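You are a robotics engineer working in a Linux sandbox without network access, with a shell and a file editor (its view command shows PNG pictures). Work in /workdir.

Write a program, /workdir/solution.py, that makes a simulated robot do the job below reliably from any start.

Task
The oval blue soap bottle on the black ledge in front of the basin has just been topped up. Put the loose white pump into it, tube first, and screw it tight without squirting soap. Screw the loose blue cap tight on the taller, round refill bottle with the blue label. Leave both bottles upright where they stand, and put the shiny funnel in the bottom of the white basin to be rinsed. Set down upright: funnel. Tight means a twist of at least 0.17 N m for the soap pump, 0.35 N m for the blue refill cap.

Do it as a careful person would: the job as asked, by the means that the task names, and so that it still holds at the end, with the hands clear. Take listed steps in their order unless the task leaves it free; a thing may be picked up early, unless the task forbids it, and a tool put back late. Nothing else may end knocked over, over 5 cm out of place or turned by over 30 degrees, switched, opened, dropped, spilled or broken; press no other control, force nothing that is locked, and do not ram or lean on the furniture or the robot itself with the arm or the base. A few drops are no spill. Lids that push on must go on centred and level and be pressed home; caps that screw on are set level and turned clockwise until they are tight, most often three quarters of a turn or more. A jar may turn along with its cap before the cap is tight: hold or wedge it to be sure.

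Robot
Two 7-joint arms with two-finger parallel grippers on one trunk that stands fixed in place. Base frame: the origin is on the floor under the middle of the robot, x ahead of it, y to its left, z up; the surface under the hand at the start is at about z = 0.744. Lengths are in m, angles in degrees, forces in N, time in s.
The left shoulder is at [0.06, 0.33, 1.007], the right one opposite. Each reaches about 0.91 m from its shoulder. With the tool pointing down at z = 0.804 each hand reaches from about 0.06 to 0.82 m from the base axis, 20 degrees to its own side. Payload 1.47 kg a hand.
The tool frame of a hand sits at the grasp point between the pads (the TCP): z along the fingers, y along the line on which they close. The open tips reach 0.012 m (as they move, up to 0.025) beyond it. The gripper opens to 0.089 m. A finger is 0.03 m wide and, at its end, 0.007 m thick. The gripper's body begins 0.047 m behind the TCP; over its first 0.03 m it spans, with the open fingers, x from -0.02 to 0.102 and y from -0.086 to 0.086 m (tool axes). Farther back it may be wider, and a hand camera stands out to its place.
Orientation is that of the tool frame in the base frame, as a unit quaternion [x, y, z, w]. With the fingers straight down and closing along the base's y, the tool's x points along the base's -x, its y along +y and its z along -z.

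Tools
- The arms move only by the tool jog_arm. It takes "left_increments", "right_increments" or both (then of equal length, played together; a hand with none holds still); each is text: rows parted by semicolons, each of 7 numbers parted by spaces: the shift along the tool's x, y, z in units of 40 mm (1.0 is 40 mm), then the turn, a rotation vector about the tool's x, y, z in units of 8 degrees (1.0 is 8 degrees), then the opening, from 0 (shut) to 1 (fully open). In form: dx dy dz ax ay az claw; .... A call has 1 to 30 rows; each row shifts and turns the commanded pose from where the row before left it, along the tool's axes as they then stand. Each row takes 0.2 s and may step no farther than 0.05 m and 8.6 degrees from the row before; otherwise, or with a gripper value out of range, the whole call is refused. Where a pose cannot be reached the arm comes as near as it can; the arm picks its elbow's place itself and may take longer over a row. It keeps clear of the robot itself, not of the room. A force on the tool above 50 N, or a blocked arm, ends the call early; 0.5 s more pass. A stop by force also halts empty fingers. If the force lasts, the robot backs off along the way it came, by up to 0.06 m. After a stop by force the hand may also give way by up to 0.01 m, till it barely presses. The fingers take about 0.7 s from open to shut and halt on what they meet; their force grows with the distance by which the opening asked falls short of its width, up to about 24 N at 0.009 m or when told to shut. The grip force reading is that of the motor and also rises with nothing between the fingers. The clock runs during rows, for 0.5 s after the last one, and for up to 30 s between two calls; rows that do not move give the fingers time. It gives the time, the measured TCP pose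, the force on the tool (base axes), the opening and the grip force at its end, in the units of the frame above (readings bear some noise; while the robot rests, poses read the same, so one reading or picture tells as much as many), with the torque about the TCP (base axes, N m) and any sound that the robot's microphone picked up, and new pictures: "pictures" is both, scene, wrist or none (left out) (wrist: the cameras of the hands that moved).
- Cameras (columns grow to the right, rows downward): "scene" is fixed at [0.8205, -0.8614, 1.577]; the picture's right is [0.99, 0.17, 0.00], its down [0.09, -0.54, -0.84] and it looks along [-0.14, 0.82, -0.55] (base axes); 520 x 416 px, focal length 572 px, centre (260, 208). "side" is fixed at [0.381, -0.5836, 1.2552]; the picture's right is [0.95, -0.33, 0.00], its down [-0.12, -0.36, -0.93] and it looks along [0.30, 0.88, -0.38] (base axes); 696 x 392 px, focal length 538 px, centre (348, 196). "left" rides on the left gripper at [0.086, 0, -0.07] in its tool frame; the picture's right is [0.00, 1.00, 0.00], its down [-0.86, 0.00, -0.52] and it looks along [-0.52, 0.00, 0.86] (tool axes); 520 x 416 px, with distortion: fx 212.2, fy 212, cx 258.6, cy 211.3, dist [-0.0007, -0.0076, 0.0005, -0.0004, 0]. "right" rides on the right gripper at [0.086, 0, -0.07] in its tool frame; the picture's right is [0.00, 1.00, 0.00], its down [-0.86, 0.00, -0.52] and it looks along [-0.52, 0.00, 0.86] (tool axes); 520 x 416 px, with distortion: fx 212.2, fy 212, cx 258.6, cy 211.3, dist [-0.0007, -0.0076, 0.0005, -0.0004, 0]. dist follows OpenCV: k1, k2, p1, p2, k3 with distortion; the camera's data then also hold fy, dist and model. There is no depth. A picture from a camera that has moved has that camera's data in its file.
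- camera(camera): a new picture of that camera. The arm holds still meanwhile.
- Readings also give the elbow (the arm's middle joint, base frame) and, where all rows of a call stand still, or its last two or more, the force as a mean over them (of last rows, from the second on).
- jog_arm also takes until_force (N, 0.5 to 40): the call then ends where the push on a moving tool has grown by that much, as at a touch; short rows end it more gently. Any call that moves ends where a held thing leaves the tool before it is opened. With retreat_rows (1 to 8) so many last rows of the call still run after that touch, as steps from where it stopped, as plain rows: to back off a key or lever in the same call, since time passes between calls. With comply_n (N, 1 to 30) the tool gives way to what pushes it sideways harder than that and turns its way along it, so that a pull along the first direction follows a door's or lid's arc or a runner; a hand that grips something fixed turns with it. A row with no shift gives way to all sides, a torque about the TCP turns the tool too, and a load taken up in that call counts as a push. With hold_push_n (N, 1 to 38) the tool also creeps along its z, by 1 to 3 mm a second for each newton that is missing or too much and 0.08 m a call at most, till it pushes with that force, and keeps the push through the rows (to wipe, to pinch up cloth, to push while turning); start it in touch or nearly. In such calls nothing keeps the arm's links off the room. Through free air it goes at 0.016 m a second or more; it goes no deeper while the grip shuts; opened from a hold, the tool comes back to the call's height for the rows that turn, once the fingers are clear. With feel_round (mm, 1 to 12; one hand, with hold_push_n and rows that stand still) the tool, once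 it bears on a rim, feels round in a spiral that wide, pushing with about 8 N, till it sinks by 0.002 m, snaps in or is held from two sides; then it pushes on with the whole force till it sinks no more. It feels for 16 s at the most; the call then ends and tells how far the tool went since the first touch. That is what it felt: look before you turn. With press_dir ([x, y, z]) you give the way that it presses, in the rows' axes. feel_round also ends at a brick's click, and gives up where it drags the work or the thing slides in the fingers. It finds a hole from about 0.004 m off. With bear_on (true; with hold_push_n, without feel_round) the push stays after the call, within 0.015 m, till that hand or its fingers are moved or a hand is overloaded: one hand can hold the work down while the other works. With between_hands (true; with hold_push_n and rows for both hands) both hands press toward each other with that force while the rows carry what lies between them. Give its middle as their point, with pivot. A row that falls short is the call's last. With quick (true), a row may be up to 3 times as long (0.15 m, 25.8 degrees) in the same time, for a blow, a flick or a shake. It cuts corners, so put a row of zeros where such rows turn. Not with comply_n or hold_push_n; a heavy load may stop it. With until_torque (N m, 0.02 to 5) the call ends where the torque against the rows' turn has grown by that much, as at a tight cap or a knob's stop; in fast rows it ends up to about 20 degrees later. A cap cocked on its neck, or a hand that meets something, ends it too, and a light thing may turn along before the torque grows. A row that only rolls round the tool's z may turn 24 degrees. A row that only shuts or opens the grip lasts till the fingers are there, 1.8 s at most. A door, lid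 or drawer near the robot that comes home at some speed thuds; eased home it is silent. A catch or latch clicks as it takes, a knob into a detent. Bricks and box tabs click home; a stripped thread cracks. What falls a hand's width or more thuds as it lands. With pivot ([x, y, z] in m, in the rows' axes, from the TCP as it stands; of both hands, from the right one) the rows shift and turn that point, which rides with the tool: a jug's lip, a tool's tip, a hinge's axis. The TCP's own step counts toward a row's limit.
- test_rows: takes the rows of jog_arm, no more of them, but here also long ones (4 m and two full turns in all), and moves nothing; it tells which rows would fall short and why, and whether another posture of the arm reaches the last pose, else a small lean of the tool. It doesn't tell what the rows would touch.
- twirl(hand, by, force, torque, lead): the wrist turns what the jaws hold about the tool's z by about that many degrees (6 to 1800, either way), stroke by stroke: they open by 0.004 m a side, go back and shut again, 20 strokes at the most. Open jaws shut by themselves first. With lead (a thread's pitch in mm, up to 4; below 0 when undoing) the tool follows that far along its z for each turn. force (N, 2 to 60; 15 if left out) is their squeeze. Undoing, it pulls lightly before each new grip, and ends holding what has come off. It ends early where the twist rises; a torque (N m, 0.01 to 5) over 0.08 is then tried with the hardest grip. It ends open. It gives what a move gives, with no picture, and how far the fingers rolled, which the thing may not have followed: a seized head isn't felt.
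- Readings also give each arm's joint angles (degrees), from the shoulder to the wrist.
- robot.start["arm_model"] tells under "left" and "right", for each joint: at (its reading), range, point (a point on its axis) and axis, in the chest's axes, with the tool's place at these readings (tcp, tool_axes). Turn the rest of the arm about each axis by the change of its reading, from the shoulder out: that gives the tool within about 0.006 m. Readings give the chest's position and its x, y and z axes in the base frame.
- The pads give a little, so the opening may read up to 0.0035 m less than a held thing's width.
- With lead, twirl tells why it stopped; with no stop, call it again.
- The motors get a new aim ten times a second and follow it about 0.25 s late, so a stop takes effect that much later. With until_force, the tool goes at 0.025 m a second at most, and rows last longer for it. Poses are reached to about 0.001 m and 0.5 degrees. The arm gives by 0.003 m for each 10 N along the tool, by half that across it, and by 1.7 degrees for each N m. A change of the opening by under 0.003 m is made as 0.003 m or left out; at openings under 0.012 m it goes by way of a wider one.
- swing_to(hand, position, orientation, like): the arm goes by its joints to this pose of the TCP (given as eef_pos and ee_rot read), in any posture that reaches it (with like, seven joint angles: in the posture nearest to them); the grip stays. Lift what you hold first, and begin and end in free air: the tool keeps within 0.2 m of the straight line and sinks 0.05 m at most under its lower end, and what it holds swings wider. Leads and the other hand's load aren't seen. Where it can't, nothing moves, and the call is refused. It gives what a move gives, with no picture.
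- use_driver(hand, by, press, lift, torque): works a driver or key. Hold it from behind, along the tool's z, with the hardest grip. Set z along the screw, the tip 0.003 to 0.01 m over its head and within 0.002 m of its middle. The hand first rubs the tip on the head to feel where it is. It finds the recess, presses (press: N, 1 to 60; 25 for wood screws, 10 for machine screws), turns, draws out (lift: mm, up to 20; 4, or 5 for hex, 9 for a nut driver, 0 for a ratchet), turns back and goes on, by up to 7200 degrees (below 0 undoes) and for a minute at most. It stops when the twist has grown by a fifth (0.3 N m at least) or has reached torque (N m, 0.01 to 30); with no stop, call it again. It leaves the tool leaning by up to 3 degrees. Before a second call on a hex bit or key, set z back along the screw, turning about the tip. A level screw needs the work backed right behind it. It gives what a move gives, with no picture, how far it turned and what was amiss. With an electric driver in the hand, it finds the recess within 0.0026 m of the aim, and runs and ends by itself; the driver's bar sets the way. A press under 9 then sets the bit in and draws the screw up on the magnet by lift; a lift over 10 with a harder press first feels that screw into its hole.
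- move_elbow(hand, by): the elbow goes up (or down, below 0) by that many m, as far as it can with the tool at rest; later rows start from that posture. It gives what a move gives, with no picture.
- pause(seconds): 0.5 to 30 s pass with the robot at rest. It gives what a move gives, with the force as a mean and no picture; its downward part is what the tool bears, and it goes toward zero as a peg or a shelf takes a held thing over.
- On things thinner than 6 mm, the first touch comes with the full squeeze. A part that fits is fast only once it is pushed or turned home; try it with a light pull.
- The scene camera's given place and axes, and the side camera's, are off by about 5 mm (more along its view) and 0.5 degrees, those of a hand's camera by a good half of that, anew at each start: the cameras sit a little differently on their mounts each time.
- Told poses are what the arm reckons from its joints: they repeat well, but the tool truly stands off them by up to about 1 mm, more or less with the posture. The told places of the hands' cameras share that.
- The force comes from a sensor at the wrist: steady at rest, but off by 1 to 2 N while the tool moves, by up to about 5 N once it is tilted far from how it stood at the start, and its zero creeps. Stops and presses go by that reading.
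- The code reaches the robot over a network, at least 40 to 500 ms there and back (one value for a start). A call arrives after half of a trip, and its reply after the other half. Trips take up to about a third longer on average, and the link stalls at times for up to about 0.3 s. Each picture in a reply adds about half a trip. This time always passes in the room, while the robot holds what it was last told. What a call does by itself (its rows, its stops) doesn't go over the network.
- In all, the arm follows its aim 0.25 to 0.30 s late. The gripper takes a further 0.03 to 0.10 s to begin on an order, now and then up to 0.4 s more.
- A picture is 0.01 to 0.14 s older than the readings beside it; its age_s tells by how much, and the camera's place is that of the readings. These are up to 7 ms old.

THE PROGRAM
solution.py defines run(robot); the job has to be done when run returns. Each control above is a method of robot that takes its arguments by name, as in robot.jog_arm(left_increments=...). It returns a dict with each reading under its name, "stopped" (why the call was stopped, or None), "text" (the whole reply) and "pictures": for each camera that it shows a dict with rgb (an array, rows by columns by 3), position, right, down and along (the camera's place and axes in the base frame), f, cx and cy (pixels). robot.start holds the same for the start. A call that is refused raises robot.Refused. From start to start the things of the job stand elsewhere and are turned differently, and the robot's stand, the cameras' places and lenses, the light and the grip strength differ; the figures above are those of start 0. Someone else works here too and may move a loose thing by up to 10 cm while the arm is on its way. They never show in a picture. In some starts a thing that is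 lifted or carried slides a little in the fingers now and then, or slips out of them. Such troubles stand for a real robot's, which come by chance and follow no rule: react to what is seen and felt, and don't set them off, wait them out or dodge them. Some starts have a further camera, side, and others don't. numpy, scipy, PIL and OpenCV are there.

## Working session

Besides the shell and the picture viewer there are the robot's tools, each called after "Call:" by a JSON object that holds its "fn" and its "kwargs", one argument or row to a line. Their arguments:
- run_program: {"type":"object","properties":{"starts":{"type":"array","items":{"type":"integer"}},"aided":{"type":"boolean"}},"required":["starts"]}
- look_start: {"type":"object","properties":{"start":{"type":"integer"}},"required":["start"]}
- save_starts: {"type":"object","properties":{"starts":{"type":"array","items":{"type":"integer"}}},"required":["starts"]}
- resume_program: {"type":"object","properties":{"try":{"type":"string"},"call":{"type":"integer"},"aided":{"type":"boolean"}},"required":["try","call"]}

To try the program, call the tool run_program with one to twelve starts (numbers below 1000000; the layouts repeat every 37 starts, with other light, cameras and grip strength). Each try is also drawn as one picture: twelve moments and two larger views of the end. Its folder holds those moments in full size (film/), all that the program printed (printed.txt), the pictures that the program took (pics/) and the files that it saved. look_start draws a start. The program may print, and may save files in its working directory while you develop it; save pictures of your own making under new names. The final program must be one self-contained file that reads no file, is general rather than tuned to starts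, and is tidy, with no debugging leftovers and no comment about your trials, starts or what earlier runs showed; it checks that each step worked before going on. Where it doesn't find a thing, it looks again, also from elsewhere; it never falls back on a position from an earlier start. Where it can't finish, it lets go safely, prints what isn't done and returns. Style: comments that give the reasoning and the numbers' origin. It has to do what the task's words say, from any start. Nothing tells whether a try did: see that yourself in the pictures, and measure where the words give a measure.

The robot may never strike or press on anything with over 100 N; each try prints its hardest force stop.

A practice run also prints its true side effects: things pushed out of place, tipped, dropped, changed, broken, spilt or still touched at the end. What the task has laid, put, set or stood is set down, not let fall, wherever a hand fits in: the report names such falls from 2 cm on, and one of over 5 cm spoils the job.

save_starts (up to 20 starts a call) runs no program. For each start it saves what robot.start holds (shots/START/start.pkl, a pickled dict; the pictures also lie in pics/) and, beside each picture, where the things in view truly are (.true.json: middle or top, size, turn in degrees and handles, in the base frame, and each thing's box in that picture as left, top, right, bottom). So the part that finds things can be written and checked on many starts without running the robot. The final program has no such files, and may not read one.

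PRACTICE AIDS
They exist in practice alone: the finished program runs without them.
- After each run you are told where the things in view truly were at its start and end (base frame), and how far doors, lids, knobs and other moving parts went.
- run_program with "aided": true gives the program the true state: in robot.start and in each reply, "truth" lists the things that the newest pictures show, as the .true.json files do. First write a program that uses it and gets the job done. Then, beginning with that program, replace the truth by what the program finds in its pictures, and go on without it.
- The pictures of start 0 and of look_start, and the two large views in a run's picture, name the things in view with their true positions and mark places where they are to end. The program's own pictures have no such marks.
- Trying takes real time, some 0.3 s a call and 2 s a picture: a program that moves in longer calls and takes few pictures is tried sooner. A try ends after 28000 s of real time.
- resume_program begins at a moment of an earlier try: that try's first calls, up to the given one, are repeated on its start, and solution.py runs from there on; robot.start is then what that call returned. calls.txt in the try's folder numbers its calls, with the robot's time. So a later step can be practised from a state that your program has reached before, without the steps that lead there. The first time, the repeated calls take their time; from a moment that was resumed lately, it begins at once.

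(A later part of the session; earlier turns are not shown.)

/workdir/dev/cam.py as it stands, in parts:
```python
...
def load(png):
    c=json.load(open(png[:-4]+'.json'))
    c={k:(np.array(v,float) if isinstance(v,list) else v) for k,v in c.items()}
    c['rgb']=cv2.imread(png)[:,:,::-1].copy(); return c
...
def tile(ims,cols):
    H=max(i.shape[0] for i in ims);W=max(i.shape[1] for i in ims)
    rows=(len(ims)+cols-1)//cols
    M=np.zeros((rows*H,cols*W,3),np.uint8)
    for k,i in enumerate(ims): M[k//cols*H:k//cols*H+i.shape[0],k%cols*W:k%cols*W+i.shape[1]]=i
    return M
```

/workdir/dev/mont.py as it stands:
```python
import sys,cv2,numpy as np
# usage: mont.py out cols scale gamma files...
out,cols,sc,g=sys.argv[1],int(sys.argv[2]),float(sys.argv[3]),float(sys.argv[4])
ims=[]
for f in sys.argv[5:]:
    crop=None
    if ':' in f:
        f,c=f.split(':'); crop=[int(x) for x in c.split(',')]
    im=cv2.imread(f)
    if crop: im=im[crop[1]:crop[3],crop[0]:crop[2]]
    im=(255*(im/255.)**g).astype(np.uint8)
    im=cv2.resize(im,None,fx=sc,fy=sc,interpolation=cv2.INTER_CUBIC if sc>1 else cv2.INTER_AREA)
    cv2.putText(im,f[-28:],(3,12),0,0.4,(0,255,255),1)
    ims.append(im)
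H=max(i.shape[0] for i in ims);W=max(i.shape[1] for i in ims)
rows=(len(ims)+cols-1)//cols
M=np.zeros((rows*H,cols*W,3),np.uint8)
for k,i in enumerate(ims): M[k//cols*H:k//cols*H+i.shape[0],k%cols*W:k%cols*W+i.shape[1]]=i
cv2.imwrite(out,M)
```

View /tmp/a.png

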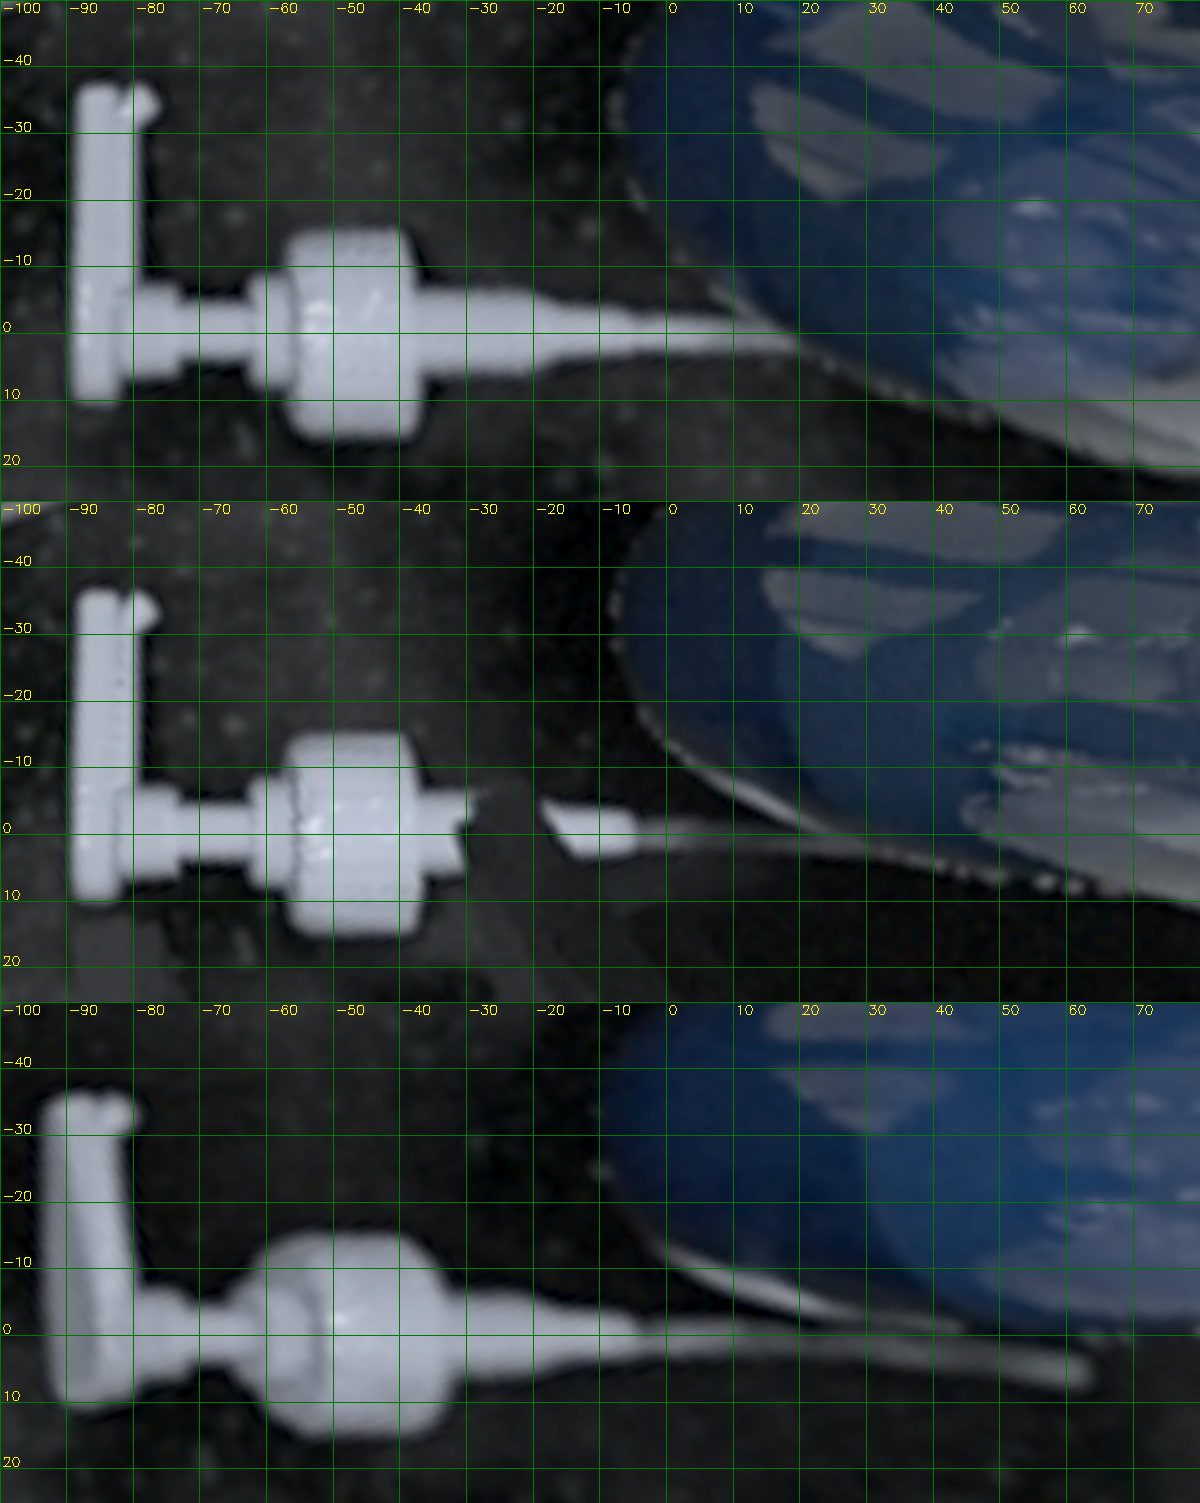

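```bash
cd /workdir
mkdir -p dev/parts; cat > dev/parts/10_kin.py <<'E'
import math

import cv2
import numpy as np
from scipy import ndimage, optimize
from scipy.spatial.transform import Rotation

UP = np.array([0.0, 0.0, 1.0])
OTHER = {"left": "right", "right": "left"}
LEDGE_Z = 0.744
OPEN = 0.0889


def unit(v):
    return np.asarray(v, float) / np.linalg.norm(v)


def heading(degrees):
    return np.array([math.cos(math.radians(degrees)), math.sin(math.radians(degrees)), 0.0])


def azimuth(v):
    return math.degrees(math.atan2(v[1], v[0]))


def turn(axis, degrees):
    return Rotation.from_rotvec(unit(axis) * math.radians(degrees)).as_matrix()


def pose(position, axes=np.eye(3)):
    T = np.eye(4)
    T[:3, :3], T[:3, 3] = axes, position
    return T


def place(T, points):
    return np.asarray(points) @ T[:3, :3].T + T[:3, 3]


def shifted(T, by):
    return pose(T[:3, 3] + by, T[:3, :3])


def tool_axes(facing, lean):
    """lean 0: fingers down, camera toward azimuth `facing`; lean 90: fingers point that way, camera on top."""
    x = heading(facing)
    down = np.column_stack([x, np.cross(-UP, x), -UP])
    return down @ turn([0, 1, 0], lean)


def between(A, B, step, degrees):
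    spin = Rotation.from_matrix(A[:3, :3].T @ B[:3, :3]).as_rotvec()
    way = B[:3, 3] - A[:3, 3]
    n = max(1, math.ceil(np.linalg.norm(way) / step), math.ceil(math.degrees(np.linalg.norm(spin)) / degrees))
    return [pose(A[:3, 3] + way * i / n, A[:3, :3] @ Rotation.from_rotvec(spin * i / n).as_matrix())
            for i in range(1, n + 1)]


def tip_reach(opening):
    swing = 0.0355 - (OPEN - opening) / 2
    return math.sqrt(0.055 ** 2 - swing ** 2) - 0.030


def hand_balls(opening):
    y, z = opening / 2, tip_reach(opening)
    half = [(x, y + 0.004, z - back, 0.004) for x in (-0.011, 0.011) for back in (0.006, 0.018)]
    half += [(0, y + 0.009, z - 0.033, 0.013), (0, y + 0.012, z - 0.046, 0.014), (0, y + 0.026, z - 0.061, 0.016),
             (0, 0.03, -0.068, 0.023), (0, 0.024, -0.095, 0.034), (0, 0.018, -0.13, 0.04), (-0.043, 0.009, -0.096, 0.02)]
    middle = [(0, 0, -0.069, 0.023), (0.086, 0, -0.078, 0.02), (0.056, 0, -0.106, 0.013),
              (0, 0, -0.17, 0.048), (0, 0, -0.21, 0.052), (0, 0, -0.25, 0.06)]
    return np.array(half + [(x, -y, z, r) for x, y, z, r in half] + middle)


class Arm:
    def __init__(self, start, hand):
        model = start["arm_model"][hand]
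        chest = pose(start["chest position"], np.array(start["chest axes"]).T)
        self.zero = np.radians(model["at"])
        self.low, self.high = np.radians(model["range"]).T
        self.points = place(chest, model["point"])
        self.axes = np.array([unit(chest[:3, :3] @ a) for a in model["axis"]])
        self.tool = chest @ pose(model["tcp"], Rotation.from_matrix(np.array(model["tool_axes"]).T).as_matrix())
        self.cross = np.array([np.cross(np.eye(3), a) for a in self.axes])

    def forward(self, Q):
        angle = (Q - self.zero)[..., None, None]
        turns = np.eye(3) + np.sin(angle) * self.cross + (1 - np.cos(angle)) * (self.cross @ self.cross)
        R, t = np.tile(np.eye(3), (len(Q), 1, 1)), np.zeros((len(Q), 3))
        points, axes = [], []
        for j in range(7):
            points.append(R @ self.points[j] + t)
            axes.append(R @ self.axes[j])
            R = R @ turns[:, j]
            t = points[-1] - R @ self.points[j]
        return R @ self.tool[:3, 3] + t, R @ self.tool[:3, :3], np.stack(points, 1), np.stack(axes, 1)

    def solve(self, Q, T, rounds):
        for i in range(rounds + 1):
            tcp, R, points, axes = self.forward(Q)
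            miss = np.c_[T[:3, 3] - tcp, 0.25 * Rotation.from_matrix(T[:3, :3] @ R.transpose(0, 2, 1)).as_rotvec()]
            if i == rounds:
                return Q, np.linalg.norm(miss, axis=1) < 0.001
            J = np.concatenate([np.cross(axes, tcp[:, None] - points), 0.25 * axes], 2)
            step = (J @ np.linalg.solve(J.transpose(0, 2, 1) @ J + 1e-4 * np.eye(6), miss[..., None]))[..., 0]
            step /= np.maximum(1, np.abs(step).max(1, keepdims=True) / 0.5)
            Q = np.clip(Q + step, self.low, self.high)

    def balls(self, Q, carried):
        tcp, R, points, axes = self.forward(Q)
        shoulder, top, elbow, wrist = points[:, 1], points[:, 2], points[:, 3], points[:, 4]
        along = axes[:, 4] * np.sign(np.sum(axes[:, 4] * (wrist - elbow), 1, keepdims=True))
        links = [(shoulder + top) / 2, top, elbow] + [wrist - along * d for d in (0.26, 0.19, 0.13, 0.07, 0)]
        centres = np.concatenate([np.stack(links, 1), tcp[:, None] + carried[:, :3] @ R.transpose(0, 2, 1)], 1)
        return centres, np.r_[0.085, 0.075, 0.1, 0.07, 0.065, 0.065, 0.07, 0.075, carried[:, 3]]
E
cat > /tmp/t.py <<'E'
exec(open('/workdir/dev/parts/10_kin.py').read())
import pickle,re
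np.set_printoptions(precision=1,suppress=True,linewidth=200)
st=pickle.load(open('/workdir/shots/4/start.pkl','rb'))
log=pickle.load(open('/workdir/runs/002_start4/log.pkl','rb'))
def T(r,h): return pose(r[h+'_eef_pos'],Rotation.from_quat(r[h+'_ee_rot']).as_matrix())
for h in OTHER:
    a=Arm(st,h); prev=st
    print(h,st[h+'_joint angles'])
    for l in log:
        r=l['read'];q=np.radians([r[h+'_joint angles']])
        p,R,_,_=a.forward(q)
        Q=np.radians([prev[h+'_joint angles']])
        for P in between(T(prev,h),T(r,h),0.02,5): Q,ok=a.solve(Q,P,3)
        print((p[0]-r[h+'_eef_pos'])*1000,np.degrees(q[0]),np.degrees(Q[0]-q[0]),ok);prev=r
        if h=='right' and l is log[1]: break
E
python3 /tmp/t.py
```

```text
left [-45.4, -39.6, 26.7, 125.1, 16.7, 91.3, 156.2]
[ 0.1 -0.3 -0.2] [-43.9 -35.5  39.8 135.4  22.7  74.7 163.9] [-0.2 -0.2  0.1  0.   0.1  0.1 -0.1] [ True]
[-0.4 -0.3 -0. ] [-83.1 -10.   86.5 128.9  12.7  52.5 175.5] [ 22.3   8.6 -20.8   0.3 -11.   -1.2  -0.5] [False]
[-0.1  0.2 -0.4] [-87.7 -35.2  91.6 117.6  38.5  67.1 166.8] [ -1.8  13.5   6.9   1.4 -13.9  -6.7   8.2] [False]
[ 0.3 -0.   0.2] [-85.9 -44.9  93.4 109.8  47.1  73.7 172. ] [-0.6  6.   3.7  0.7 -5.5 -3.9  3. ] [False]
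[ 0.   0.5 -0.1] [-109.7  -51.8  111.4   91.3   47.7   92.4  173.3] [-0.2  0.4  0.5 -0.  -0.4 -0.3  0.2] [ True]
[-0.4 -0.5 -0.2] [-98.7 -89.6  57.8  86.   91.6 122.2 175.3] [ 10.   31.   30.4   1.9 -33.3 -29.6  -0.3] [False]
[ 0.1  0.  -0.2] [-120.7  -95.7   69.   118.5   84.9  111.1  121.2] [-0.9 -2.  -1.3 -0.1  1.3  2.1 -0.1] [ True]
[-0.1  0.1  0.6] [-146.1  -77.1   71.3   48.7   92.4  112.7  163.8] [-0.3 -0.3 -0.7 -0.3  0.8  0.4  0.1] [ True]
[ 0.  -0.4 -0.1] [-102.   -92.2   50.7  119.5   70.6  124.6  132.9] [ 0.9  1.1  0.7  0.1 -0.7 -1.2  0.4] [ True]
[ 0.  -0.4 -0.1] [-102.   -92.2   50.7  119.5   70.6  124.6  132.9] [-0.  0. -0.  0. -0. -0. -0.] [ True]
right [25.4, 8.2, 14.3, 81.8, -2.0, 90.2, -140.5]
[-0.2 -0.1  0. ] [  25.4    8.2   14.3   81.8   -2.    90.2 -140.5] [-0.   0.  -0.  -0.   0.1 -0.  -0.1] [ True]
[ 0.3 -0.4  0.2] [  14.9  -24.6   -1.3  118.8   -0.5   85.7 -166.3] [-0.5 -0.   0.5  0.1  0.1 -0.  -0.1] [ True]
```

```bash
cd /workdir; cat > dev/parts/20_room.py <<'E'


class Unfinished(Exception):
    """A step did not work out; the text says why."""


def box_distance(P, low, high):
    q = np.maximum(np.array(low) - P, P - np.array(high))
    return np.linalg.norm(np.maximum(q, 0), axis=-1) + np.minimum(q.max(-1), 0)


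def rim_distance(P):
    return box_distance(P[..., :2], (-0.065, -0.13), (0.065, 0.13)) - 0.11


RIM_Z, BASIN_Z = 0.874, 0.78
LEDGE_X, COUNTER_Y, WALL_Y = -0.307, -0.262, 0.275
TOPS = [((LEDGE_X, -1.2, 0), (0.3, 0.3, LEDGE_Z)), ((-0.72, -1.2, 0), (0.3, COUNTER_Y, LEDGE_Z))]
FIXTURES = [((-0.72, WALL_Y, 0), (0.3, 0.4, 2.5)),  # side wall
            ((0.24, -1.2, 0), (0.4, 0.4, 2.5)),  # back wall
            ((-0.28, 0.18, 1.18), (0.06, 0.3, 1.4)),  # towel hook
            ((0.08, -0.03, 0.98), (0.3, 0.03, 1.1)),  # tap
            ((-0.30, -1.2, 0), (0.3, -0.55, 1.0))]  # toiletries on the counter
OWN_STAND = [((-0.3, -0.45, 0), (0.175, 0.45, 0.745)), ((-0.07, -0.04, 0), (0.05, 0.04, 2.0))]


def room_clearance(room, centres, radii):
    P = place(np.linalg.inv(room), centres)
    out, z = rim_distance(P), P[..., 2]
    bowl = np.stack([out + 0.2 * np.maximum(0, RIM_Z - 0.03 - z), z], -1)
    solid = [box_distance(P, *box) for box in FIXTURES] + [box_distance(centres, *box) for box in OWN_STAND]
    solid.append(box_distance(bowl, (-0.015, 0), (0, RIM_Z)))
    level = [box_distance(P, *box) for box in TOPS] + [box_distance(bowl, (-1, 0), (-0.01, BASIN_Z))]
    return np.minimum(np.min(solid, 0) - radii, 5 * (np.min(level, 0) - radii))


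def ring(radius, z, r, n=8):
    return [(radius * math.cos(2 * math.pi * i / n), radius * math.sin(2 * math.pi * i / n), z, r) for i in range(n)]


BALLS = {
    "soap": np.array([(x, 0, z, 0.029) for x in (-0.013, 0.013) for z in (0.03, 0.05, 0.068)]
                     + [(0, 0, 0.086, 0.025), (0, 0, 0.11, 0.015)]),
    "refill": np.array([(0, 0, z, 0.035) for z in (0.03, 0.05, 0.07, 0.09, 0.105, 0.118)] + [(0, 0, 0.16, 0.018)]),
    "cap": np.array(ring(0.009, 0.009, 0.008, 4)),
    "funnel": np.array(ring(0.03, 0.007, 0.006) + [(0, 0, 0.022, 0.021), (0, 0, 0.05, 0.007), (0, 0, 0.072, 0.006)]),
    "pump": np.array([(0, 0, 0, 0.0135), (0, 0, 0.02, 0.007), (0, 0, 0.036, 0.009), (0.018, 0, 0.037, 0.006),
                      (0.032, 0, 0.036, 0.006), (0, 0, -0.022, 0.007), (0, 0, -0.04, 0.004), (0, 0, -0.06, 0.003),
                      (-0.002, 0, -0.08, 0.003), (-0.005, 0, -0.106, 0.003)]),
}


def balls_of(name, T):
    return np.c_[place(T, BALLS[name][:, :3]), BALLS[name][:, 3]]
E
cat > dev/parts/30_rig.py <<'E'


class Rig:
    """The robot with what it knows of its surroundings."""

    def __init__(self, robot):
        self.robot = robot
        self.reading = robot.start
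        self.arms = {hand: Arm(robot.start, hand) for hand in OTHER}
        self.claw = {hand: 1.0 for hand in OTHER}
        self.held = {hand: None for hand in OTHER}
        self.room = None
        self.things = {}
        self.random = np.random.default_rng(0)

    def tool(self, hand):
        return pose(self.reading[hand + "_eef_pos"], Rotation.from_quat(self.reading[hand + "_ee_rot"]).as_matrix())

    def joints(self, hand):
        return np.radians(self.reading[hand + "_joint angles"])

    def opening(self, hand):
        return self.reading[hand + "_gripper_width"]

    def force(self, hand):
        return np.array(self.reading[hand + "_contact_force"])

    def call(self, control, **arguments):
        self.reading = getattr(self.robot, control)(**arguments)
        return self.reading["stopped"]

    def carried(self, hand, opening=None, held=None):
        balls = hand_balls(self.opening(hand) if opening is None else opening)
        held = held or self.held[hand]
        return np.r_[balls, balls_of(*held)] if held else balls

    def clearance(self, hand, Q, carried, ignore=()):
        centres, radii = self.arms[hand].balls(Q, carried)
        other = OTHER[hand]
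        near, sizes = self.arms[other].balls(self.joints(other)[None], self.carried(other))
        in_hand = [held[0] for held in self.held.values() if held]
        near = np.vstack([np.c_[near[0], sizes]] + [balls_of(name, T) for name, T in self.things.items()
                                                    if name not in ignore and name not in in_hand])
        gaps = (cdist(centres.reshape(-1, 3), near[:, :3]) - near[:, 3]).min(1).reshape(len(Q), -1) - radii
        gaps = np.minimum(gaps, room_clearance(self.room, centres, radii))
        own = np.linalg.norm(centres[:, 7:] - centres[:, :1], axis=2) - radii[7:] - radii[0]
        return np.minimum(gaps.min(1), own.min(1))

    def rate(self, hand, Q, poses, carried, ignore=()):
        """Follows the poses from each posture as jog_arm does; gives the last postures and the least margins."""
        arm = self.arms[hand]
        margin = np.full(len(Q), 0.02)
        Q = Q.copy()
        for T in [poses[0]] + [T for A, B in zip(poses, poses[1:]) for T in between(A, B, 0.025, 15)]:
            live = margin > -0.01
            if not live.any():
                break
            Q[live], reached = arm.solve(Q[live], T, 4)
            spare = np.degrees(np.minimum(Q[live] - arm.low, arm.high - Q[live]).min(1)) - 3
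            bent = np.degrees(Q[live, 3]) - 27
            now = np.min([self.clearance(hand, Q[live], carried, ignore), spare / 500, bent / 1000], 0)
            margin[live] = np.minimum(margin[live], np.where(reached, now, -1))
        return Q, margin

    def postures(self, hand, T, n=60):
        arm = self.arms[hand]
        seeds = np.r_[self.joints(hand)[None], self.random.uniform(arm.low, arm.high, (n, 7)) * 0.8]
        Q, reached = arm.solve(seeds, T, 30)
        return Q[reached]
E
sed -i 's/^from scipy.spatial.transform import Rotation/from scipy.spatial.distance import cdist\nfrom scipy.spatial.transform import Rotation/' dev/parts/10_kin.py
cat > dev/off.py <<'E'
import glob,pickle,json,time,sys
for f in sorted(glob.glob('/workdir/dev/parts/[0-8]*.py')): exec(compile(open(f).read(),f,'exec'))
np.set_printoptions(precision=3,suppress=True,linewidth=200)
class Fake:
    def __init__(s,n): s.start=pickle.load(open(f'/workdir/shots/{n}/start.pkl','rb'))
def truth(n):
    T={}
    for f in glob.glob(f'/workdir/shots/{n}/pics/*.true.json'):
        for t in json.load(open(f))['things']: T[t['name']]=t
    return T
def true_world(T):
    B=np.array(T['basin']['top'])*[1,1,0]
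    th={}
    for k,n in dict(soap='blue soap bottle',refill='soap refill bottle',funnel='funnel').items():
        th[k]=pose([*T[n]['centre'][:2],LEDGE_Z],turn(UP,T[n]['yaw']))
    th['cap']=pose(B+[-0.266,0.07,LEDGE_Z])
    u=heading(71.3);x=unit(heading(161.3)-0.25*UP)
    th['pump']=pose(B+[-0.228,-0.055,0.7585]-0.0475*u,np.column_stack([x,np.cross(-u,x),-u]))
    return pose(B),th
def rig_for(n):
    r=Rig(Fake(n)); r.room,r.things=true_world(truth(n)); return r
def setq(r,h,q):
    r.reading=dict(r.reading); r.reading[h+'_joint angles']=list(np.degrees(q))
E
cat > /tmp/t.py <<'E'
exec(open('/workdir/dev/off.py').read())
np.set_printoptions(precision=0,suppress=True,linewidth=200)
def best(r,h,poses,car,ign,n=100):
    Q=r.postures(h,poses[0],n)
    if not len(Q): return 'unreach'
    Q1,m=r.rate(h,Q,poses,car,ign); i=np.argmax(m)
    return '%.0f n%d %s'%(m[i]*1000,(m>0.005).sum(),np.degrees(Q[i]))
for n in (0,2,3,4,12,19):
    r=rig_for(n); print('== start',n,r.room[:2,3]*1000)
    setq(r,'right',np.radians([-20,-30,0,100,0,80,0])); setq(r,'left',np.radians([0,-60,0,100,0,80,0]))
    P=r.things['pump']; t0=time.time()
    for h in OTHER:
        for lean in (20,30,40):
            R=tool_axes(161.3,-lean)
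            p=place(P,[0.028,0,0.037]); p[2]=LEDGE_Z+0.0015+0.0245*math.cos(math.radians(lean))+0.013*math.sin(math.radians(lean))
            p-=R[:,2]*[1,1,0]*0.018
            G=pose(p,R)
            print('pick',h,lean,best(r,h,[shifted(G,-0.08*R[:,2]),G],hand_balls(0.022),['pump']))
    N=r.things['soap'][:3,3]
    for h in OTHER:
        for az in (-40,-20,0,20,40):
            for sg in (1,-1):
                z=heading(az);y=-UP*sg;R=np.column_stack([np.cross(y,z),y,z])
                G=pose(N+[0,0,0.16]+sg*0.028*R[:,0]-0.018*z,R)
                print('ins',h,az,sg,best(r,h,[shifted(G,0.13*UP),G],hand_balls(0.022),['pump','soap']))
    print(time.time()-t0)
E
python3 /tmp/t.py | cut -c1-80 | paste - - | column -t -s$'\t' | head -60
```

```text
bash: column: command not found
```

```bash
cd /workdir; python3 /tmp/t.py > /tmp/o.txt; awk '{ if ($1=="==") {print ""; print} else if ($1=="pick") printf "%s/%s:%s,%s  ", $2,$3,$4,$5; else if ($1=="ins") printf "%s%s/%s/%s:%s,%s  ", ($3==-40&&$4==1?"\n":""),$2,$3,$4,$5,$6; else print "\n" $0}' /tmp/o.txt
```

```text
== start 0 [916. 170.]
left/20:16,n15  left/30:16,n24  left/40:15,n16  right/20:16,n19  right/30:16,n20  right/40:15,n12  
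left/-40/1:20,n6  left/-40/-1:20,n9  left/-20/1:18,n4  left/-20/-1:20,n13  left/0/1:20,n9  left/0/-1:20,n15  left/20/1:20,n15  left/20/-1:20,n8  left/40/1:2,n0  left/40/-1:20,n9  
right/-40/1:unreach,  right/-40/-1:unreach,  right/-20/1:20,n13  right/-20/-1:20,n12  right/0/1:20,n19  right/0/-1:20,n16  right/20/1:20,n22  right/20/-1:20,n19  right/40/1:2,n0  right/40/-1:20,n13  
0.9364185333251953

== start 2 [866. 220.]
left/20:16,n14  left/30:16,n26  left/40:15,n17  right/20:16,n16  right/30:16,n17  right/40:15,n13  
left/-40/1:20,n6  left/-40/-1:20,n10  left/-20/1:6,n1  left/-20/-1:3,n0  left/0/1:20,n7  left/0/-1:20,n15  left/20/1:20,n15  left/20/-1:20,n9  left/40/1:-11,n0  left/40/-1:20,n9  
right/-40/1:unreach,  right/-40/-1:unreach,  right/-20/1:20,n10  right/-20/-1:20,n13  right/0/1:20,n9  right/0/-1:20,n9  right/20/1:20,n16  right/20/-1:20,n18  right/40/1:-11,n0  right/40/-1:20,n10  
0.9098715782165527

== start 3 [816. 270.]
left/20:17,n13  left/30:16,n28  left/40:15,n10  right/20:17,n14  right/30:16,n16  right/40:15,n15  
left/-40/1:20,n6  left/-40/-1:20,n16  left/-20/1:18,n5  left/-20/-1:18,n10  left/0/1:20,n5  left/0/-1:20,n14  left/20/1:20,n15  left/20/-1:20,n8  left/40/1:20,n15  left/40/-1:20,n7  
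right/-40/1:unreach,  right/-40/-1:unreach,  right/-20/1:20,n10  right/-20/-1:20,n9  right/0/1:20,n11  right/0/-1:20,n9  right/20/1:20,n17  right/20/-1:20,n17  right/40/1:20,n11  right/40/-1:20,n11  
0.9052004814147949

== start 4 [766. 220.]
left/20:17,n15  left/30:16,n23  left/40:15,n6  right/20:17,n17  right/30:16,n22  right/40:15,n19  
left/-40/1:20,n4  left/-40/-1:20,n10  left/-20/1:-20,n0  left/-20/-1:-17,n0  left/0/1:20,n3  left/0/-1:20,n9  left/20/1:20,n13  left/20/-1:20,n6  left/40/1:20,n14  left/40/-1:20,n4  
right/-40/1:unreach,  right/-40/-1:unreach,  right/-20/1:20,n11  right/-20/-1:20,n8  right/0/1:20,n12  right/0/-1:20,n9  right/20/1:20,n10  right/20/-1:20,n12  right/40/1:20,n11  right/40/-1:20,n11  
0.7396233081817627

== start 12 [916. 170.]
left/20:17,n15  left/30:16,n24  left/40:15,n16  right/20:17,n19  right/30:16,n20  right/40:15,n12  
left/-40/1:20,n6  left/-40/-1:20,n9  left/-20/1:18,n4  left/-20/-1:20,n13  left/0/1:20,n9  left/0/-1:20,n15  left/20/1:20,n15  left/20/-1:20,n8  left/40/1:20,n16  left/40/-1:20,n9  
right/-40/1:unreach,  right/-40/-1:unreach,  right/-20/1:20,n13  right/-20/-1:20,n12  right/0/1:20,n19  right/0/-1:20,n16  right/20/1:20,n22  right/20/-1:20,n19  right/40/1:20,n18  right/40/-1:20,n13  
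0.9438085556030273

== start 19 [766. 270.]
left/20:11,n13  left/30:16,n14  left/40:15,n4  right/20:11,n13  right/30:16,n14  right/40:15,n14  
left/-40/1:20,n5  left/-40/-1:20,n14  left/-20/1:16,n3  left/-20/-1:17,n10  left/0/1:20,n4  left/0/-1:20,n13  left/20/1:20,n12  left/20/-1:20,n7  left/40/1:-13,n0  left/40/-1:19,n6  
right/-40/1:unreach,  right/-40/-1:unreach,  right/-20/1:20,n10  right/-20/-1:20,n8  right/0/1:20,n11  right/0/-1:20,n8  right/20/1:20,n13  right/20/-1:20,n15  right/40/1:-10,n0  right/40/-1:19,n11  
0.8949441909790039
```

```bash
cd /workdir; cat >> dev/parts/30_rig.py <<'E'

    def choose(self, hand, options, carried, ignore=()):
        """Of options (penalty, poses), the one and the posture with the best margin: (margin, index, posture)."""
        best = (-np.inf, -1, None, None)
        for index, (penalty, poses) in enumerate(options):
            if 0.02 - penalty < best[0]:
                continue
            Q = self.postures(hand, poses[0])
            if len(Q):
                margin = self.rate(hand, Q, poses, carried, ignore)[1]
                score = margin - penalty - 0.0015 * np.linalg.norm(Q - self.joints(hand), axis=1) - (margin < 0.002)
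                i = np.argmax(score)
                if score[i] > best[0]:
                    best = (score[i], margin[i], index, Q[i])
        return best[1:]

    def route(self, hand, goal):
        arm, carried, start = self.arms[hand], self.carried(hand), self.joints(hand)
        ends = np.array([start, goal])
        least = np.minimum(self.clearance(hand, ends, carried), 0.02) - 0.003

        def free(a, b):
            Q = np.linspace(a, b, 2 + int(np.abs(b - a).sum() / 0.05))
            need = np.minimum((least + 0.05 * np.linalg.norm(Q[:, None] - ends, axis=2)).min(1), 0.025)
            return all((self.clearance(hand, Q[k::4], carried) > need[k::4]).all() for k in range(min(4, len(Q))))

        if free(start, goal):
            return [goal]
        trees = [[[start]], [[goal]]]
        for attempt in range(1500):
            mine, theirs = trees[attempt % 2], trees[1 - attempt % 2]
            aim = np.clip(start + self.random.uniform() * (goal - start) + self.random.normal(0, 0.3 + attempt / 500, 7),
                          arm.low + 0.1, arm.high - 0.1)
            branch = min(mine, key=lambda way: np.linalg.norm(way[-1] - aim))
            new = branch[-1] + (aim - branch[-1]) * min(1, 0.7 / np.linalg.norm(aim - branch[-1]))
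            if not free(branch[-1], new):
                continue
            mine.append(branch + [new])
            link = min(theirs, key=lambda way: np.linalg.norm(way[-1] - new))
            if free(new, link[-1]):
                way = (mine[-1] + link[::-1])[::-1 if attempt % 2 else 1]
                short, i = [], 0
                while i < len(way) - 1:
                    i = next(j for j in range(len(way) - 1, i, -1) if j == i + 1 or free(way[i], way[j]))
                    short.append(way[i])
                return short
        raise Unfinished("no free way for the %s arm" % hand)

    def swing(self, hand, goal):
        arm = self.arms[hand]
        for q in self.route(hand, goal):
            q0 = self.joints(hand)
            for stop in np.linspace(q0, q, 2 + int(np.abs(q - q0)[:6].max() / 1.2))[1:]:
                tcp, R = arm.forward(stop[None])[:2]
                stopped = self.call("swing_to", hand=hand, position=list(tcp[0]), like=list(np.degrees(stop)),
                                    orientation=list(Rotation.from_matrix(R[0]).as_quat()))
                if stopped:
                    raise Unfinished(stopped)

    def jog(self, hand, poses, opening=None, step=0.03, degrees=8, rest=0, **options):
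        if opening is not None:
            self.claw[hand] = opening / OPEN
        path = [self.tool(hand)]
        for T in poses:
            path += between(path[-1], T, step, degrees)
        path += [path[-1]] * rest
        rows = []
        for A, B in zip(path, path[1:]):
            D = np.linalg.inv(A) @ B
            spin = Rotation.from_matrix(D[:3, :3]).as_rotvec(degrees=True)
            rows.append(" ".join("%.5f" % v for v in [*D[:3, 3] / 0.04, *spin / 8, self.claw[hand]]))
        for first in range(0, len(rows), 30):
            stopped = self.call("jog_arm", **{hand + "_increments": "; ".join(rows[first:first + 30])}, **options)
            if stopped:
                return stopped
        return None

    def grip(self, hand, opening):
        self.jog(hand, [], opening, rest=1)
        return self.opening(hand)

    def go(self, hand, options, opening=None, ignore=()):
        """Brings the hand to the first pose of the best option, in a posture fit for the rest; gives its index."""
        carried = self.carried(hand, opening)
        margin, index, q = self.choose(hand, options, carried, ignore)
        if margin < 0.002:
            raise Unfinished("the %s hand has no room there" % hand)
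        poses = options[index][1]
        Q, straight = self.rate(hand, self.joints(hand)[None], [self.tool(hand), poses[0]], self.carried(hand))
        if straight[0] > 0.005 and self.rate(hand, Q, poses, carried, ignore)[1][0] > 0.7 * margin:
            self.jog(hand, poses[:1])
        else:
            self.swing(hand, q)
        self.jog(hand, poses[:1], opening)
        return index

    def picture(self, camera):
        return self.robot.camera(camera=camera)["pictures"][camera]
E
cat > dev/devtail.py <<'E'


# ---- dev helpers
import pickle, time
np.set_printoptions(precision=4, suppress=True, linewidth=200)
LOG = []
TRUE = {}
def note_truth(r):
    for t in r.get("truth") or []: TRUE[t["name"]] = t
_call = Rig.call
def call(self, control, **a):
    s = _call(self, control, **a); r = self.reading; note_truth(r)
    h = a.get("hand") or ("left" if "left_increments" in a else "right")
    extra = {k: v for k, v in a.items() if k not in ("hand", "left_increments", "right_increments", "position", "orientation", "like", "pictures")}
    self.n = getattr(self, "n", 0) + 1
    print("#%d %.1f %s %s" % (self.n, r["t"], control, h), extra or "", r[h + "_eef_pos"], "q", [round(v) for v in r[h + "_joint angles"]],
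          "dq %.0f" % np.abs(np.array(a["like"]) - r[h + "_joint angles"]).max() if "like" in a else "",
          "F", r[h + "_contact_force"], "M", r[h + "_wrist_torque"], "w", r[h + "_gripper_width"], r[h + "_grip_force"], s or "",
          [l for l in r["text"].split("\n") if not l.startswith(("t:", "left_", "right_", "chest", "left joints", "right joints"))] or "")
    return s
Rig.call = call
def snap(self, cam, tag=""):
    r = self.robot.camera(camera=cam); note_truth(r); self.n = getattr(self, "n", 0) + 1
    LOG.append(dict(n=self.n, tag=tag, cam=cam, pic=r["pictures"][cam], read={k: v for k, v in self.reading.items() if k not in ("pictures", "truth")}, truth=r.get("truth"),
                    things=dict(self.things), room=self.room, held=dict(self.held)))
    print("#%d snap" % self.n, cam, tag)
    return r["pictures"][cam]
Rig.picture = snap
def save_log(): pickle.dump(LOG, open("log.pkl", "wb"))
def true_world(B):
    B = np.array(B) * [1, 1, 0]; th = {}
    for k, n in dict(soap='blue soap bottle', refill='soap refill bottle', funnel='funnel').items():
        if n in TRUE: th[k] = pose([*TRUE[n]['centre'][:2], LEDGE_Z], turn(UP, TRUE[n]['yaw']))
    th['cap'] = pose(B + [-0.266, 0.07, LEDGE_Z])
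    u = heading(71.3); x = unit(heading(161.3) - 0.25 * UP)
    th['pump'] = pose(B + [-0.228, -0.055, 0.7585] - 0.0475 * u, np.column_stack([x, np.cross(-u, x), -u]))
    return pose(B), th
def say_truth(*names):
    for n in names: print("   TRUE", {k: v for k, v in TRUE.get(n, {}).items() if k in ("name", "centre", "yaw", "tilt", "foot_top_z", "now", "axis")})
E
cat > dev/exp.sh <<'E'
#!/bin/bash
cd /workdir; cat dev/parts/[0-8]*.py dev/devtail.py - > solution.py
E
chmod +x dev/exp.sh; dev/exp.sh <<'E'
def run(robot):
    r=Rig(robot); note_truth(robot.start); r.room,r.things=true_world(TRUE['basin']['top'])
    try:
        r.go('right',[(0,[pose([0.35,-0.2,1.05],tool_axes(90,0))])])
        P=r.things['pump'];lean=30;h='left'
        R=tool_axes(161.3,-lean)
        p=place(P,[0.028,0,0.037]); p[2]=LEDGE_Z+0.0015+0.0245*math.cos(math.radians(lean))+0.013*math.sin(math.radians(lean))
        p-=R[:,2]*[1,1,0]*0.018
        G=pose(p,R); inhand=np.linalg.inv(G)@P
        N=r.things['soap'][:3,3]
        z=heading(10);R2=np.column_stack([np.cross(-UP,z),-UP,z])
        I=pose(N+[0,0,0.126]-R2@inhand[:3,3],R2)
        r.go(h,[(0,[shifted(G,-0.08*R[:,2]),G,shifted(G,[-0.02,0,0.15]),shifted(I,0.13*UP),I])],0.024,['pump','soap'])
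        r.picture(h,'pre')
        r.jog(h,[G],step=0.015); r.picture(h,'at')
        r.grip(h,0); r.picture(h,'gripped')
        r.jog(h,[shifted(G,[0,0,0.03]),shifted(G,[-0.02,0,0.15])],step=0.015); r.picture(h,'lifted');say_truth('soap pump','soap pump head')
        r.jog(h,[shifted(I,0.13*UP)]); r.picture(h,'hover'); r.picture('scene');r.picture('side');say_truth('soap pump','soap pump head')
    finally: save_log()
E
```

```text
(no output)
```

Call:
{"fn": "run_program", "kwargs": {
  "starts": [4],
  "aided": true
}}

```text
start 4: the program crashed; ended at 4 s after 2 calls; force stops 0; side effects: none; picture: runs/003_start4/film.png
truly, at the start (base frame, m): blue soap bottle middle [0.516, 0.207, 0.805], turned -96.0 degrees; soap refill bottle middle [0.524, -0.01, 0.83], turned 169.0 degrees; funnel middle [0.519, 0.434, 0.783], turned 41.0 degrees; basin top [0.766, 0.22, 0.78], turned -90.0 degrees; blue refill cap middle [0.5, 0.29, 0.753], turned -90.0 degrees; soap pump head middle [0.504, 0.09, 0.755], slid to -0.0 (shut 0.0, open 0.011); soap pump middle [0.538, 0.165, 0.758], turned -19.0 degrees
truly, at the end (base frame, m): blue soap bottle middle [0.516, 0.207, 0.805], turned -96.0 degrees; soap refill bottle middle [0.524, -0.01, 0.83], turned 169.0 degrees; funnel middle [0.519, 0.434, 0.783], turned 41.0 degrees; basin top [0.766, 0.22, 0.78], turned -90.0 degrees; spare pump middle [0.53, -0.4, 0.813], turned -82.0 degrees; blue refill cap middle [0.5, 0.29, 0.753], turned -90.0 degrees; clear spare bottle middle [0.53, -0.4, 0.805], turned -82.0 degrees; soap pump middle [0.538, 0.165, 0.758], turned -19.0 degrees; soap pump head middle [0.504, 0.09, 0.755], slid to -0.0 (shut 0.0, open 0.011)
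truly, parts that move: soap pump head slides from 0 (shut) to 11 (open) mm: -0 at the start, -0 to -0 on the way, -0 at the end; spare pump head slides from 0 (shut) to 11 (open) mm: -0 at the start, -0 to -0 on the way, -0 at the end
#1 3.1 jog_arm right  [0.35, -0.2003, 1.0495] q [12, -32, 9, 133, 5, 79, -71]  F [0.4, 0.0, 0.1] M [0.01, 0.05, 0.0] w 0.0887 0.0  
#2 4.1 jog_arm right  [0.3501, -0.1998, 1.05] q [12, -32, 9, 132, 5, 80, -71]  F [-0.1, -0.1, 0.0] M [0.02, -0.02, 0.0] w 0.0887 0.1  
Traceback (most recent call last):
  File "solution.py", line 388, in run
    r.go(h,[(0,[shifted(G,-0.08*R[:,2]),G,shifted(G,[-0.02,0,0.15]),shifted(I,0.13*UP),I])],0.024,['pump','soap'])
    ~~~~^^^^^^^^^^^^^^^^^^^^^^^^^^^^^^^^^^^^^^^^^^^^^^^^^^^^^^^^^^^^^^^^^^^^^^^^^^^^^^^^^^^^^^^^^^^^^^^^^^^^^^^^^^
  File "solution.py", line 325, in go
    raise Unfinished("the %s hand has no room there" % hand)
<run_path>.Unfinished: the left hand has no room there
```

```bash
cd /workdir; dev/exp.sh <<'E'
def run(robot):
    r=Rig(robot); note_truth(robot.start); r.room,r.things=true_world(TRUE['basin']['top'])
    try:
        r.go('left',[(0,[pose([0.35,0.3,1.05],tool_axes(-90,0))])])
        P=r.things['pump'];lean=30;h='right'
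        R=tool_axes(161.3,-lean)
        p=place(P,[0.028,0,0.037]); p[2]=LEDGE_Z+0.0015+0.0245*math.cos(math.radians(lean))+0.013*math.sin(math.radians(lean))
        p-=R[:,2]*[1,1,0]*0.018
        G=pose(p,R); inhand=np.linalg.inv(G)@P
        N=r.things['soap'][:3,3]
        z=heading(10);R2=np.column_stack([np.cross(-UP,z),-UP,z])
        I=pose(N+[0,0,0.126]-R2@inhand[:3,3],R2)
        r.go(h,[(0,[shifted(G,-0.08*R[:,2]),G,shifted(G,[-0.02,0,0.2])])],0.024,['pump','soap'])
        r.picture(h,'pre')
        r.jog(h,[G],step=0.015); r.picture(h,'at')
        r.grip(h,0); r.picture(h,'gripped'); r.held[h]=('pump',inhand)
        r.jog(h,[shifted(G,[0,0,0.03]),shifted(G,[-0.02,0,0.2])],step=0.015); r.picture(h,'lifted');say_truth('soap pump','soap pump head')
        r.go(h,[(0,[shifted(I,0.13*UP),I])],None,['soap'])
        r.picture(h,'hover'); r.picture('scene');r.picture('side');say_truth('soap pump','soap pump head')
    finally: save_log()
E
```

```text
(no output)
```

Call:
{"fn": "run_program", "kwargs": {
  "starts": [4],
  "aided": true
}}

```text
start 4: the program crashed; ended at 7 s after 2 calls; force stops 0; side effects: none; picture: runs/004_start4/film.png
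truly, at the start (base frame, m): blue soap bottle middle [0.516, 0.207, 0.805], turned -96.0 degrees; soap refill bottle middle [0.524, -0.01, 0.83], turned 169.0 degrees; funnel middle [0.519, 0.434, 0.783], turned 41.0 degrees; basin top [0.766, 0.22, 0.78], turned -90.0 degrees; blue refill cap middle [0.5, 0.29, 0.753], turned -90.0 degrees; soap pump head middle [0.504, 0.09, 0.755], slid to -0.0 (shut 0.0, open 0.011); soap pump middle [0.538, 0.165, 0.758], turned -19.0 degrees
truly, at the end (base frame, m): blue soap bottle middle [0.516, 0.207, 0.805], turned -96.0 degrees; soap refill bottle middle [0.524, -0.01, 0.83], turned 169.0 degrees; funnel middle [0.519, 0.434, 0.783], turned 41.0 degrees; basin top [0.766, 0.22, 0.78], turned -90.0 degrees; blue refill cap middle [0.5, 0.29, 0.753], turned -90.0 degrees; soap pump head middle [0.504, 0.09, 0.755], slid to -0.0 (shut 0.0, open 0.011); soap pump middle [0.538, 0.165, 0.758], turned -19.0 degrees
truly, parts that move: soap pump head slides from 0 (shut) to 11 (open) mm: -0 at the start, -0 to -0 on the way, -0 at the end
#1 3.1 swing_to left  [0.3441, 0.3331, 1.094] q [-7, -39, 4, 130, 3, 87, 42] dq 1 F [0.0, 0.0, -0.1] M [0.0, 0.0, 0.01] w 0.0887 0.0  
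#2 7.1 swing_to left  [0.3491, 0.3054, 1.0632] q [20, -39, -10, 135, -7, 83, -57] dq 15 F [-0.1, 0.0, 0.0] M [0.0, -0.02, 0.0] w 0.0887 0.1 stopped (left hand): the arm was blocked (forearm on something outside); the commanded pose is now the measured one ['the left forearm leant on something, up to 56 N', 'hardest press of base, trunk or arm so far: 56 N', 'stops so far: 1', 'stopped (left hand): the arm was blocked (forearm on something outside); the commanded pose is now the measured one']
Traceback (most recent call last):
  File "solution.py", line 379, in run
    r.go('left',[(0,[pose([0.35,0.3,1.05],tool_axes(-90,0))])])
    ~~~~^^^^^^^^^^^^^^^^^^^^^^^^^^^^^^^^^^^^^^^^^^^^^^^^^^^^^^^
  File "solution.py", line 331, in go
    self.swing(hand, q)
    ~~~~~~~~~~^^^^^^^^^
  File "solution.py", line 296, in swing
    raise Unfinished(stopped)
<run_path>.Unfinished: stopped (left hand): the arm was blocked (forearm on something outside); the commanded pose is now the measured one
```

View /workdir/runs/004_start4/film.png

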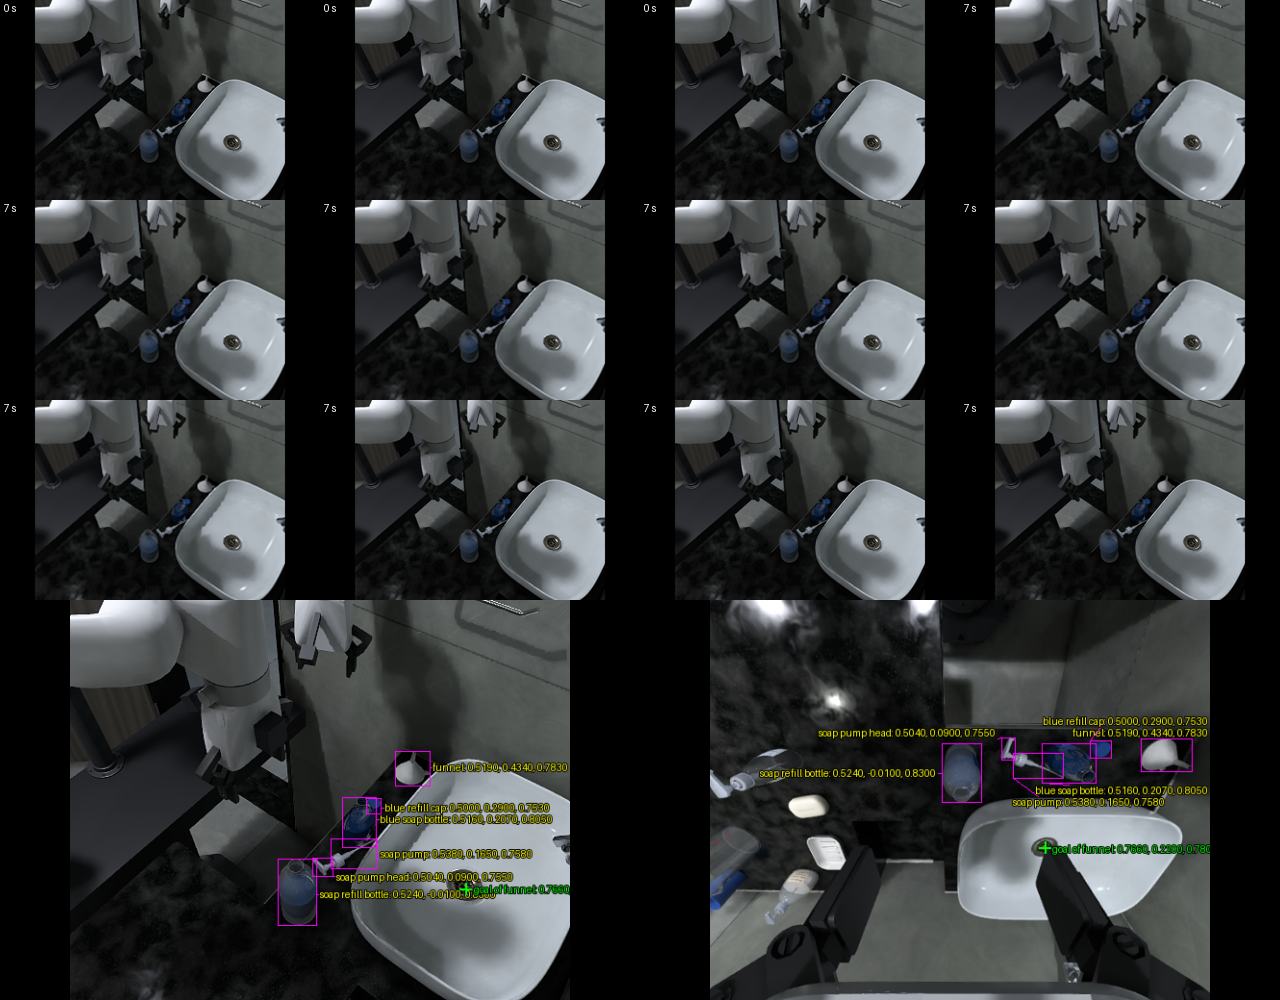

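```bash
cd /workdir; dev/exp.sh <<'E'
def lookat(c,t,up):
    a=unit(np.array(t)-c); d=-unit(np.array(up)-a*(a@np.array(up))); rt=np.cross(d,a)
    Rc=np.column_stack([rt,d,a]); Ct=np.column_stack([[0,1,0],[-0.855,0,-0.5185],[-0.5185,0,0.855]])
    R=Rotation.from_matrix(Rc@Ct.T).as_matrix(); return pose(np.array(c)-R@[0.086,0,-0.07],R)
def run(robot):
    r=Rig(robot); note_truth(robot.start); r.room,r.things=true_world(TRUE['basin']['top'])
    try:
        r.swing('left',np.radians([-7,-39,4,130,3,87,42]))
        for c,t in [([0.05,0.05,1.62],[0.05,0.4,1.3]),([0.45,0.0,1.35],[0.1,0.4,1.25]),([-0.22,-0.05,1.4],[0.0,0.4,1.2]),([0.1,-0.0,1.3],[0.1,0.4,1.25])]:
            try:
                r.go('right',[(0,[lookat(c,t,up)]) for up in ([0,0,1.],[1.,0,0],[-1.,0,0],[0,0,-1.])],OPEN); r.picture('right')
            except Exception as e: print(e)
    finally: save_log()
E
```

```text
(no output)
```

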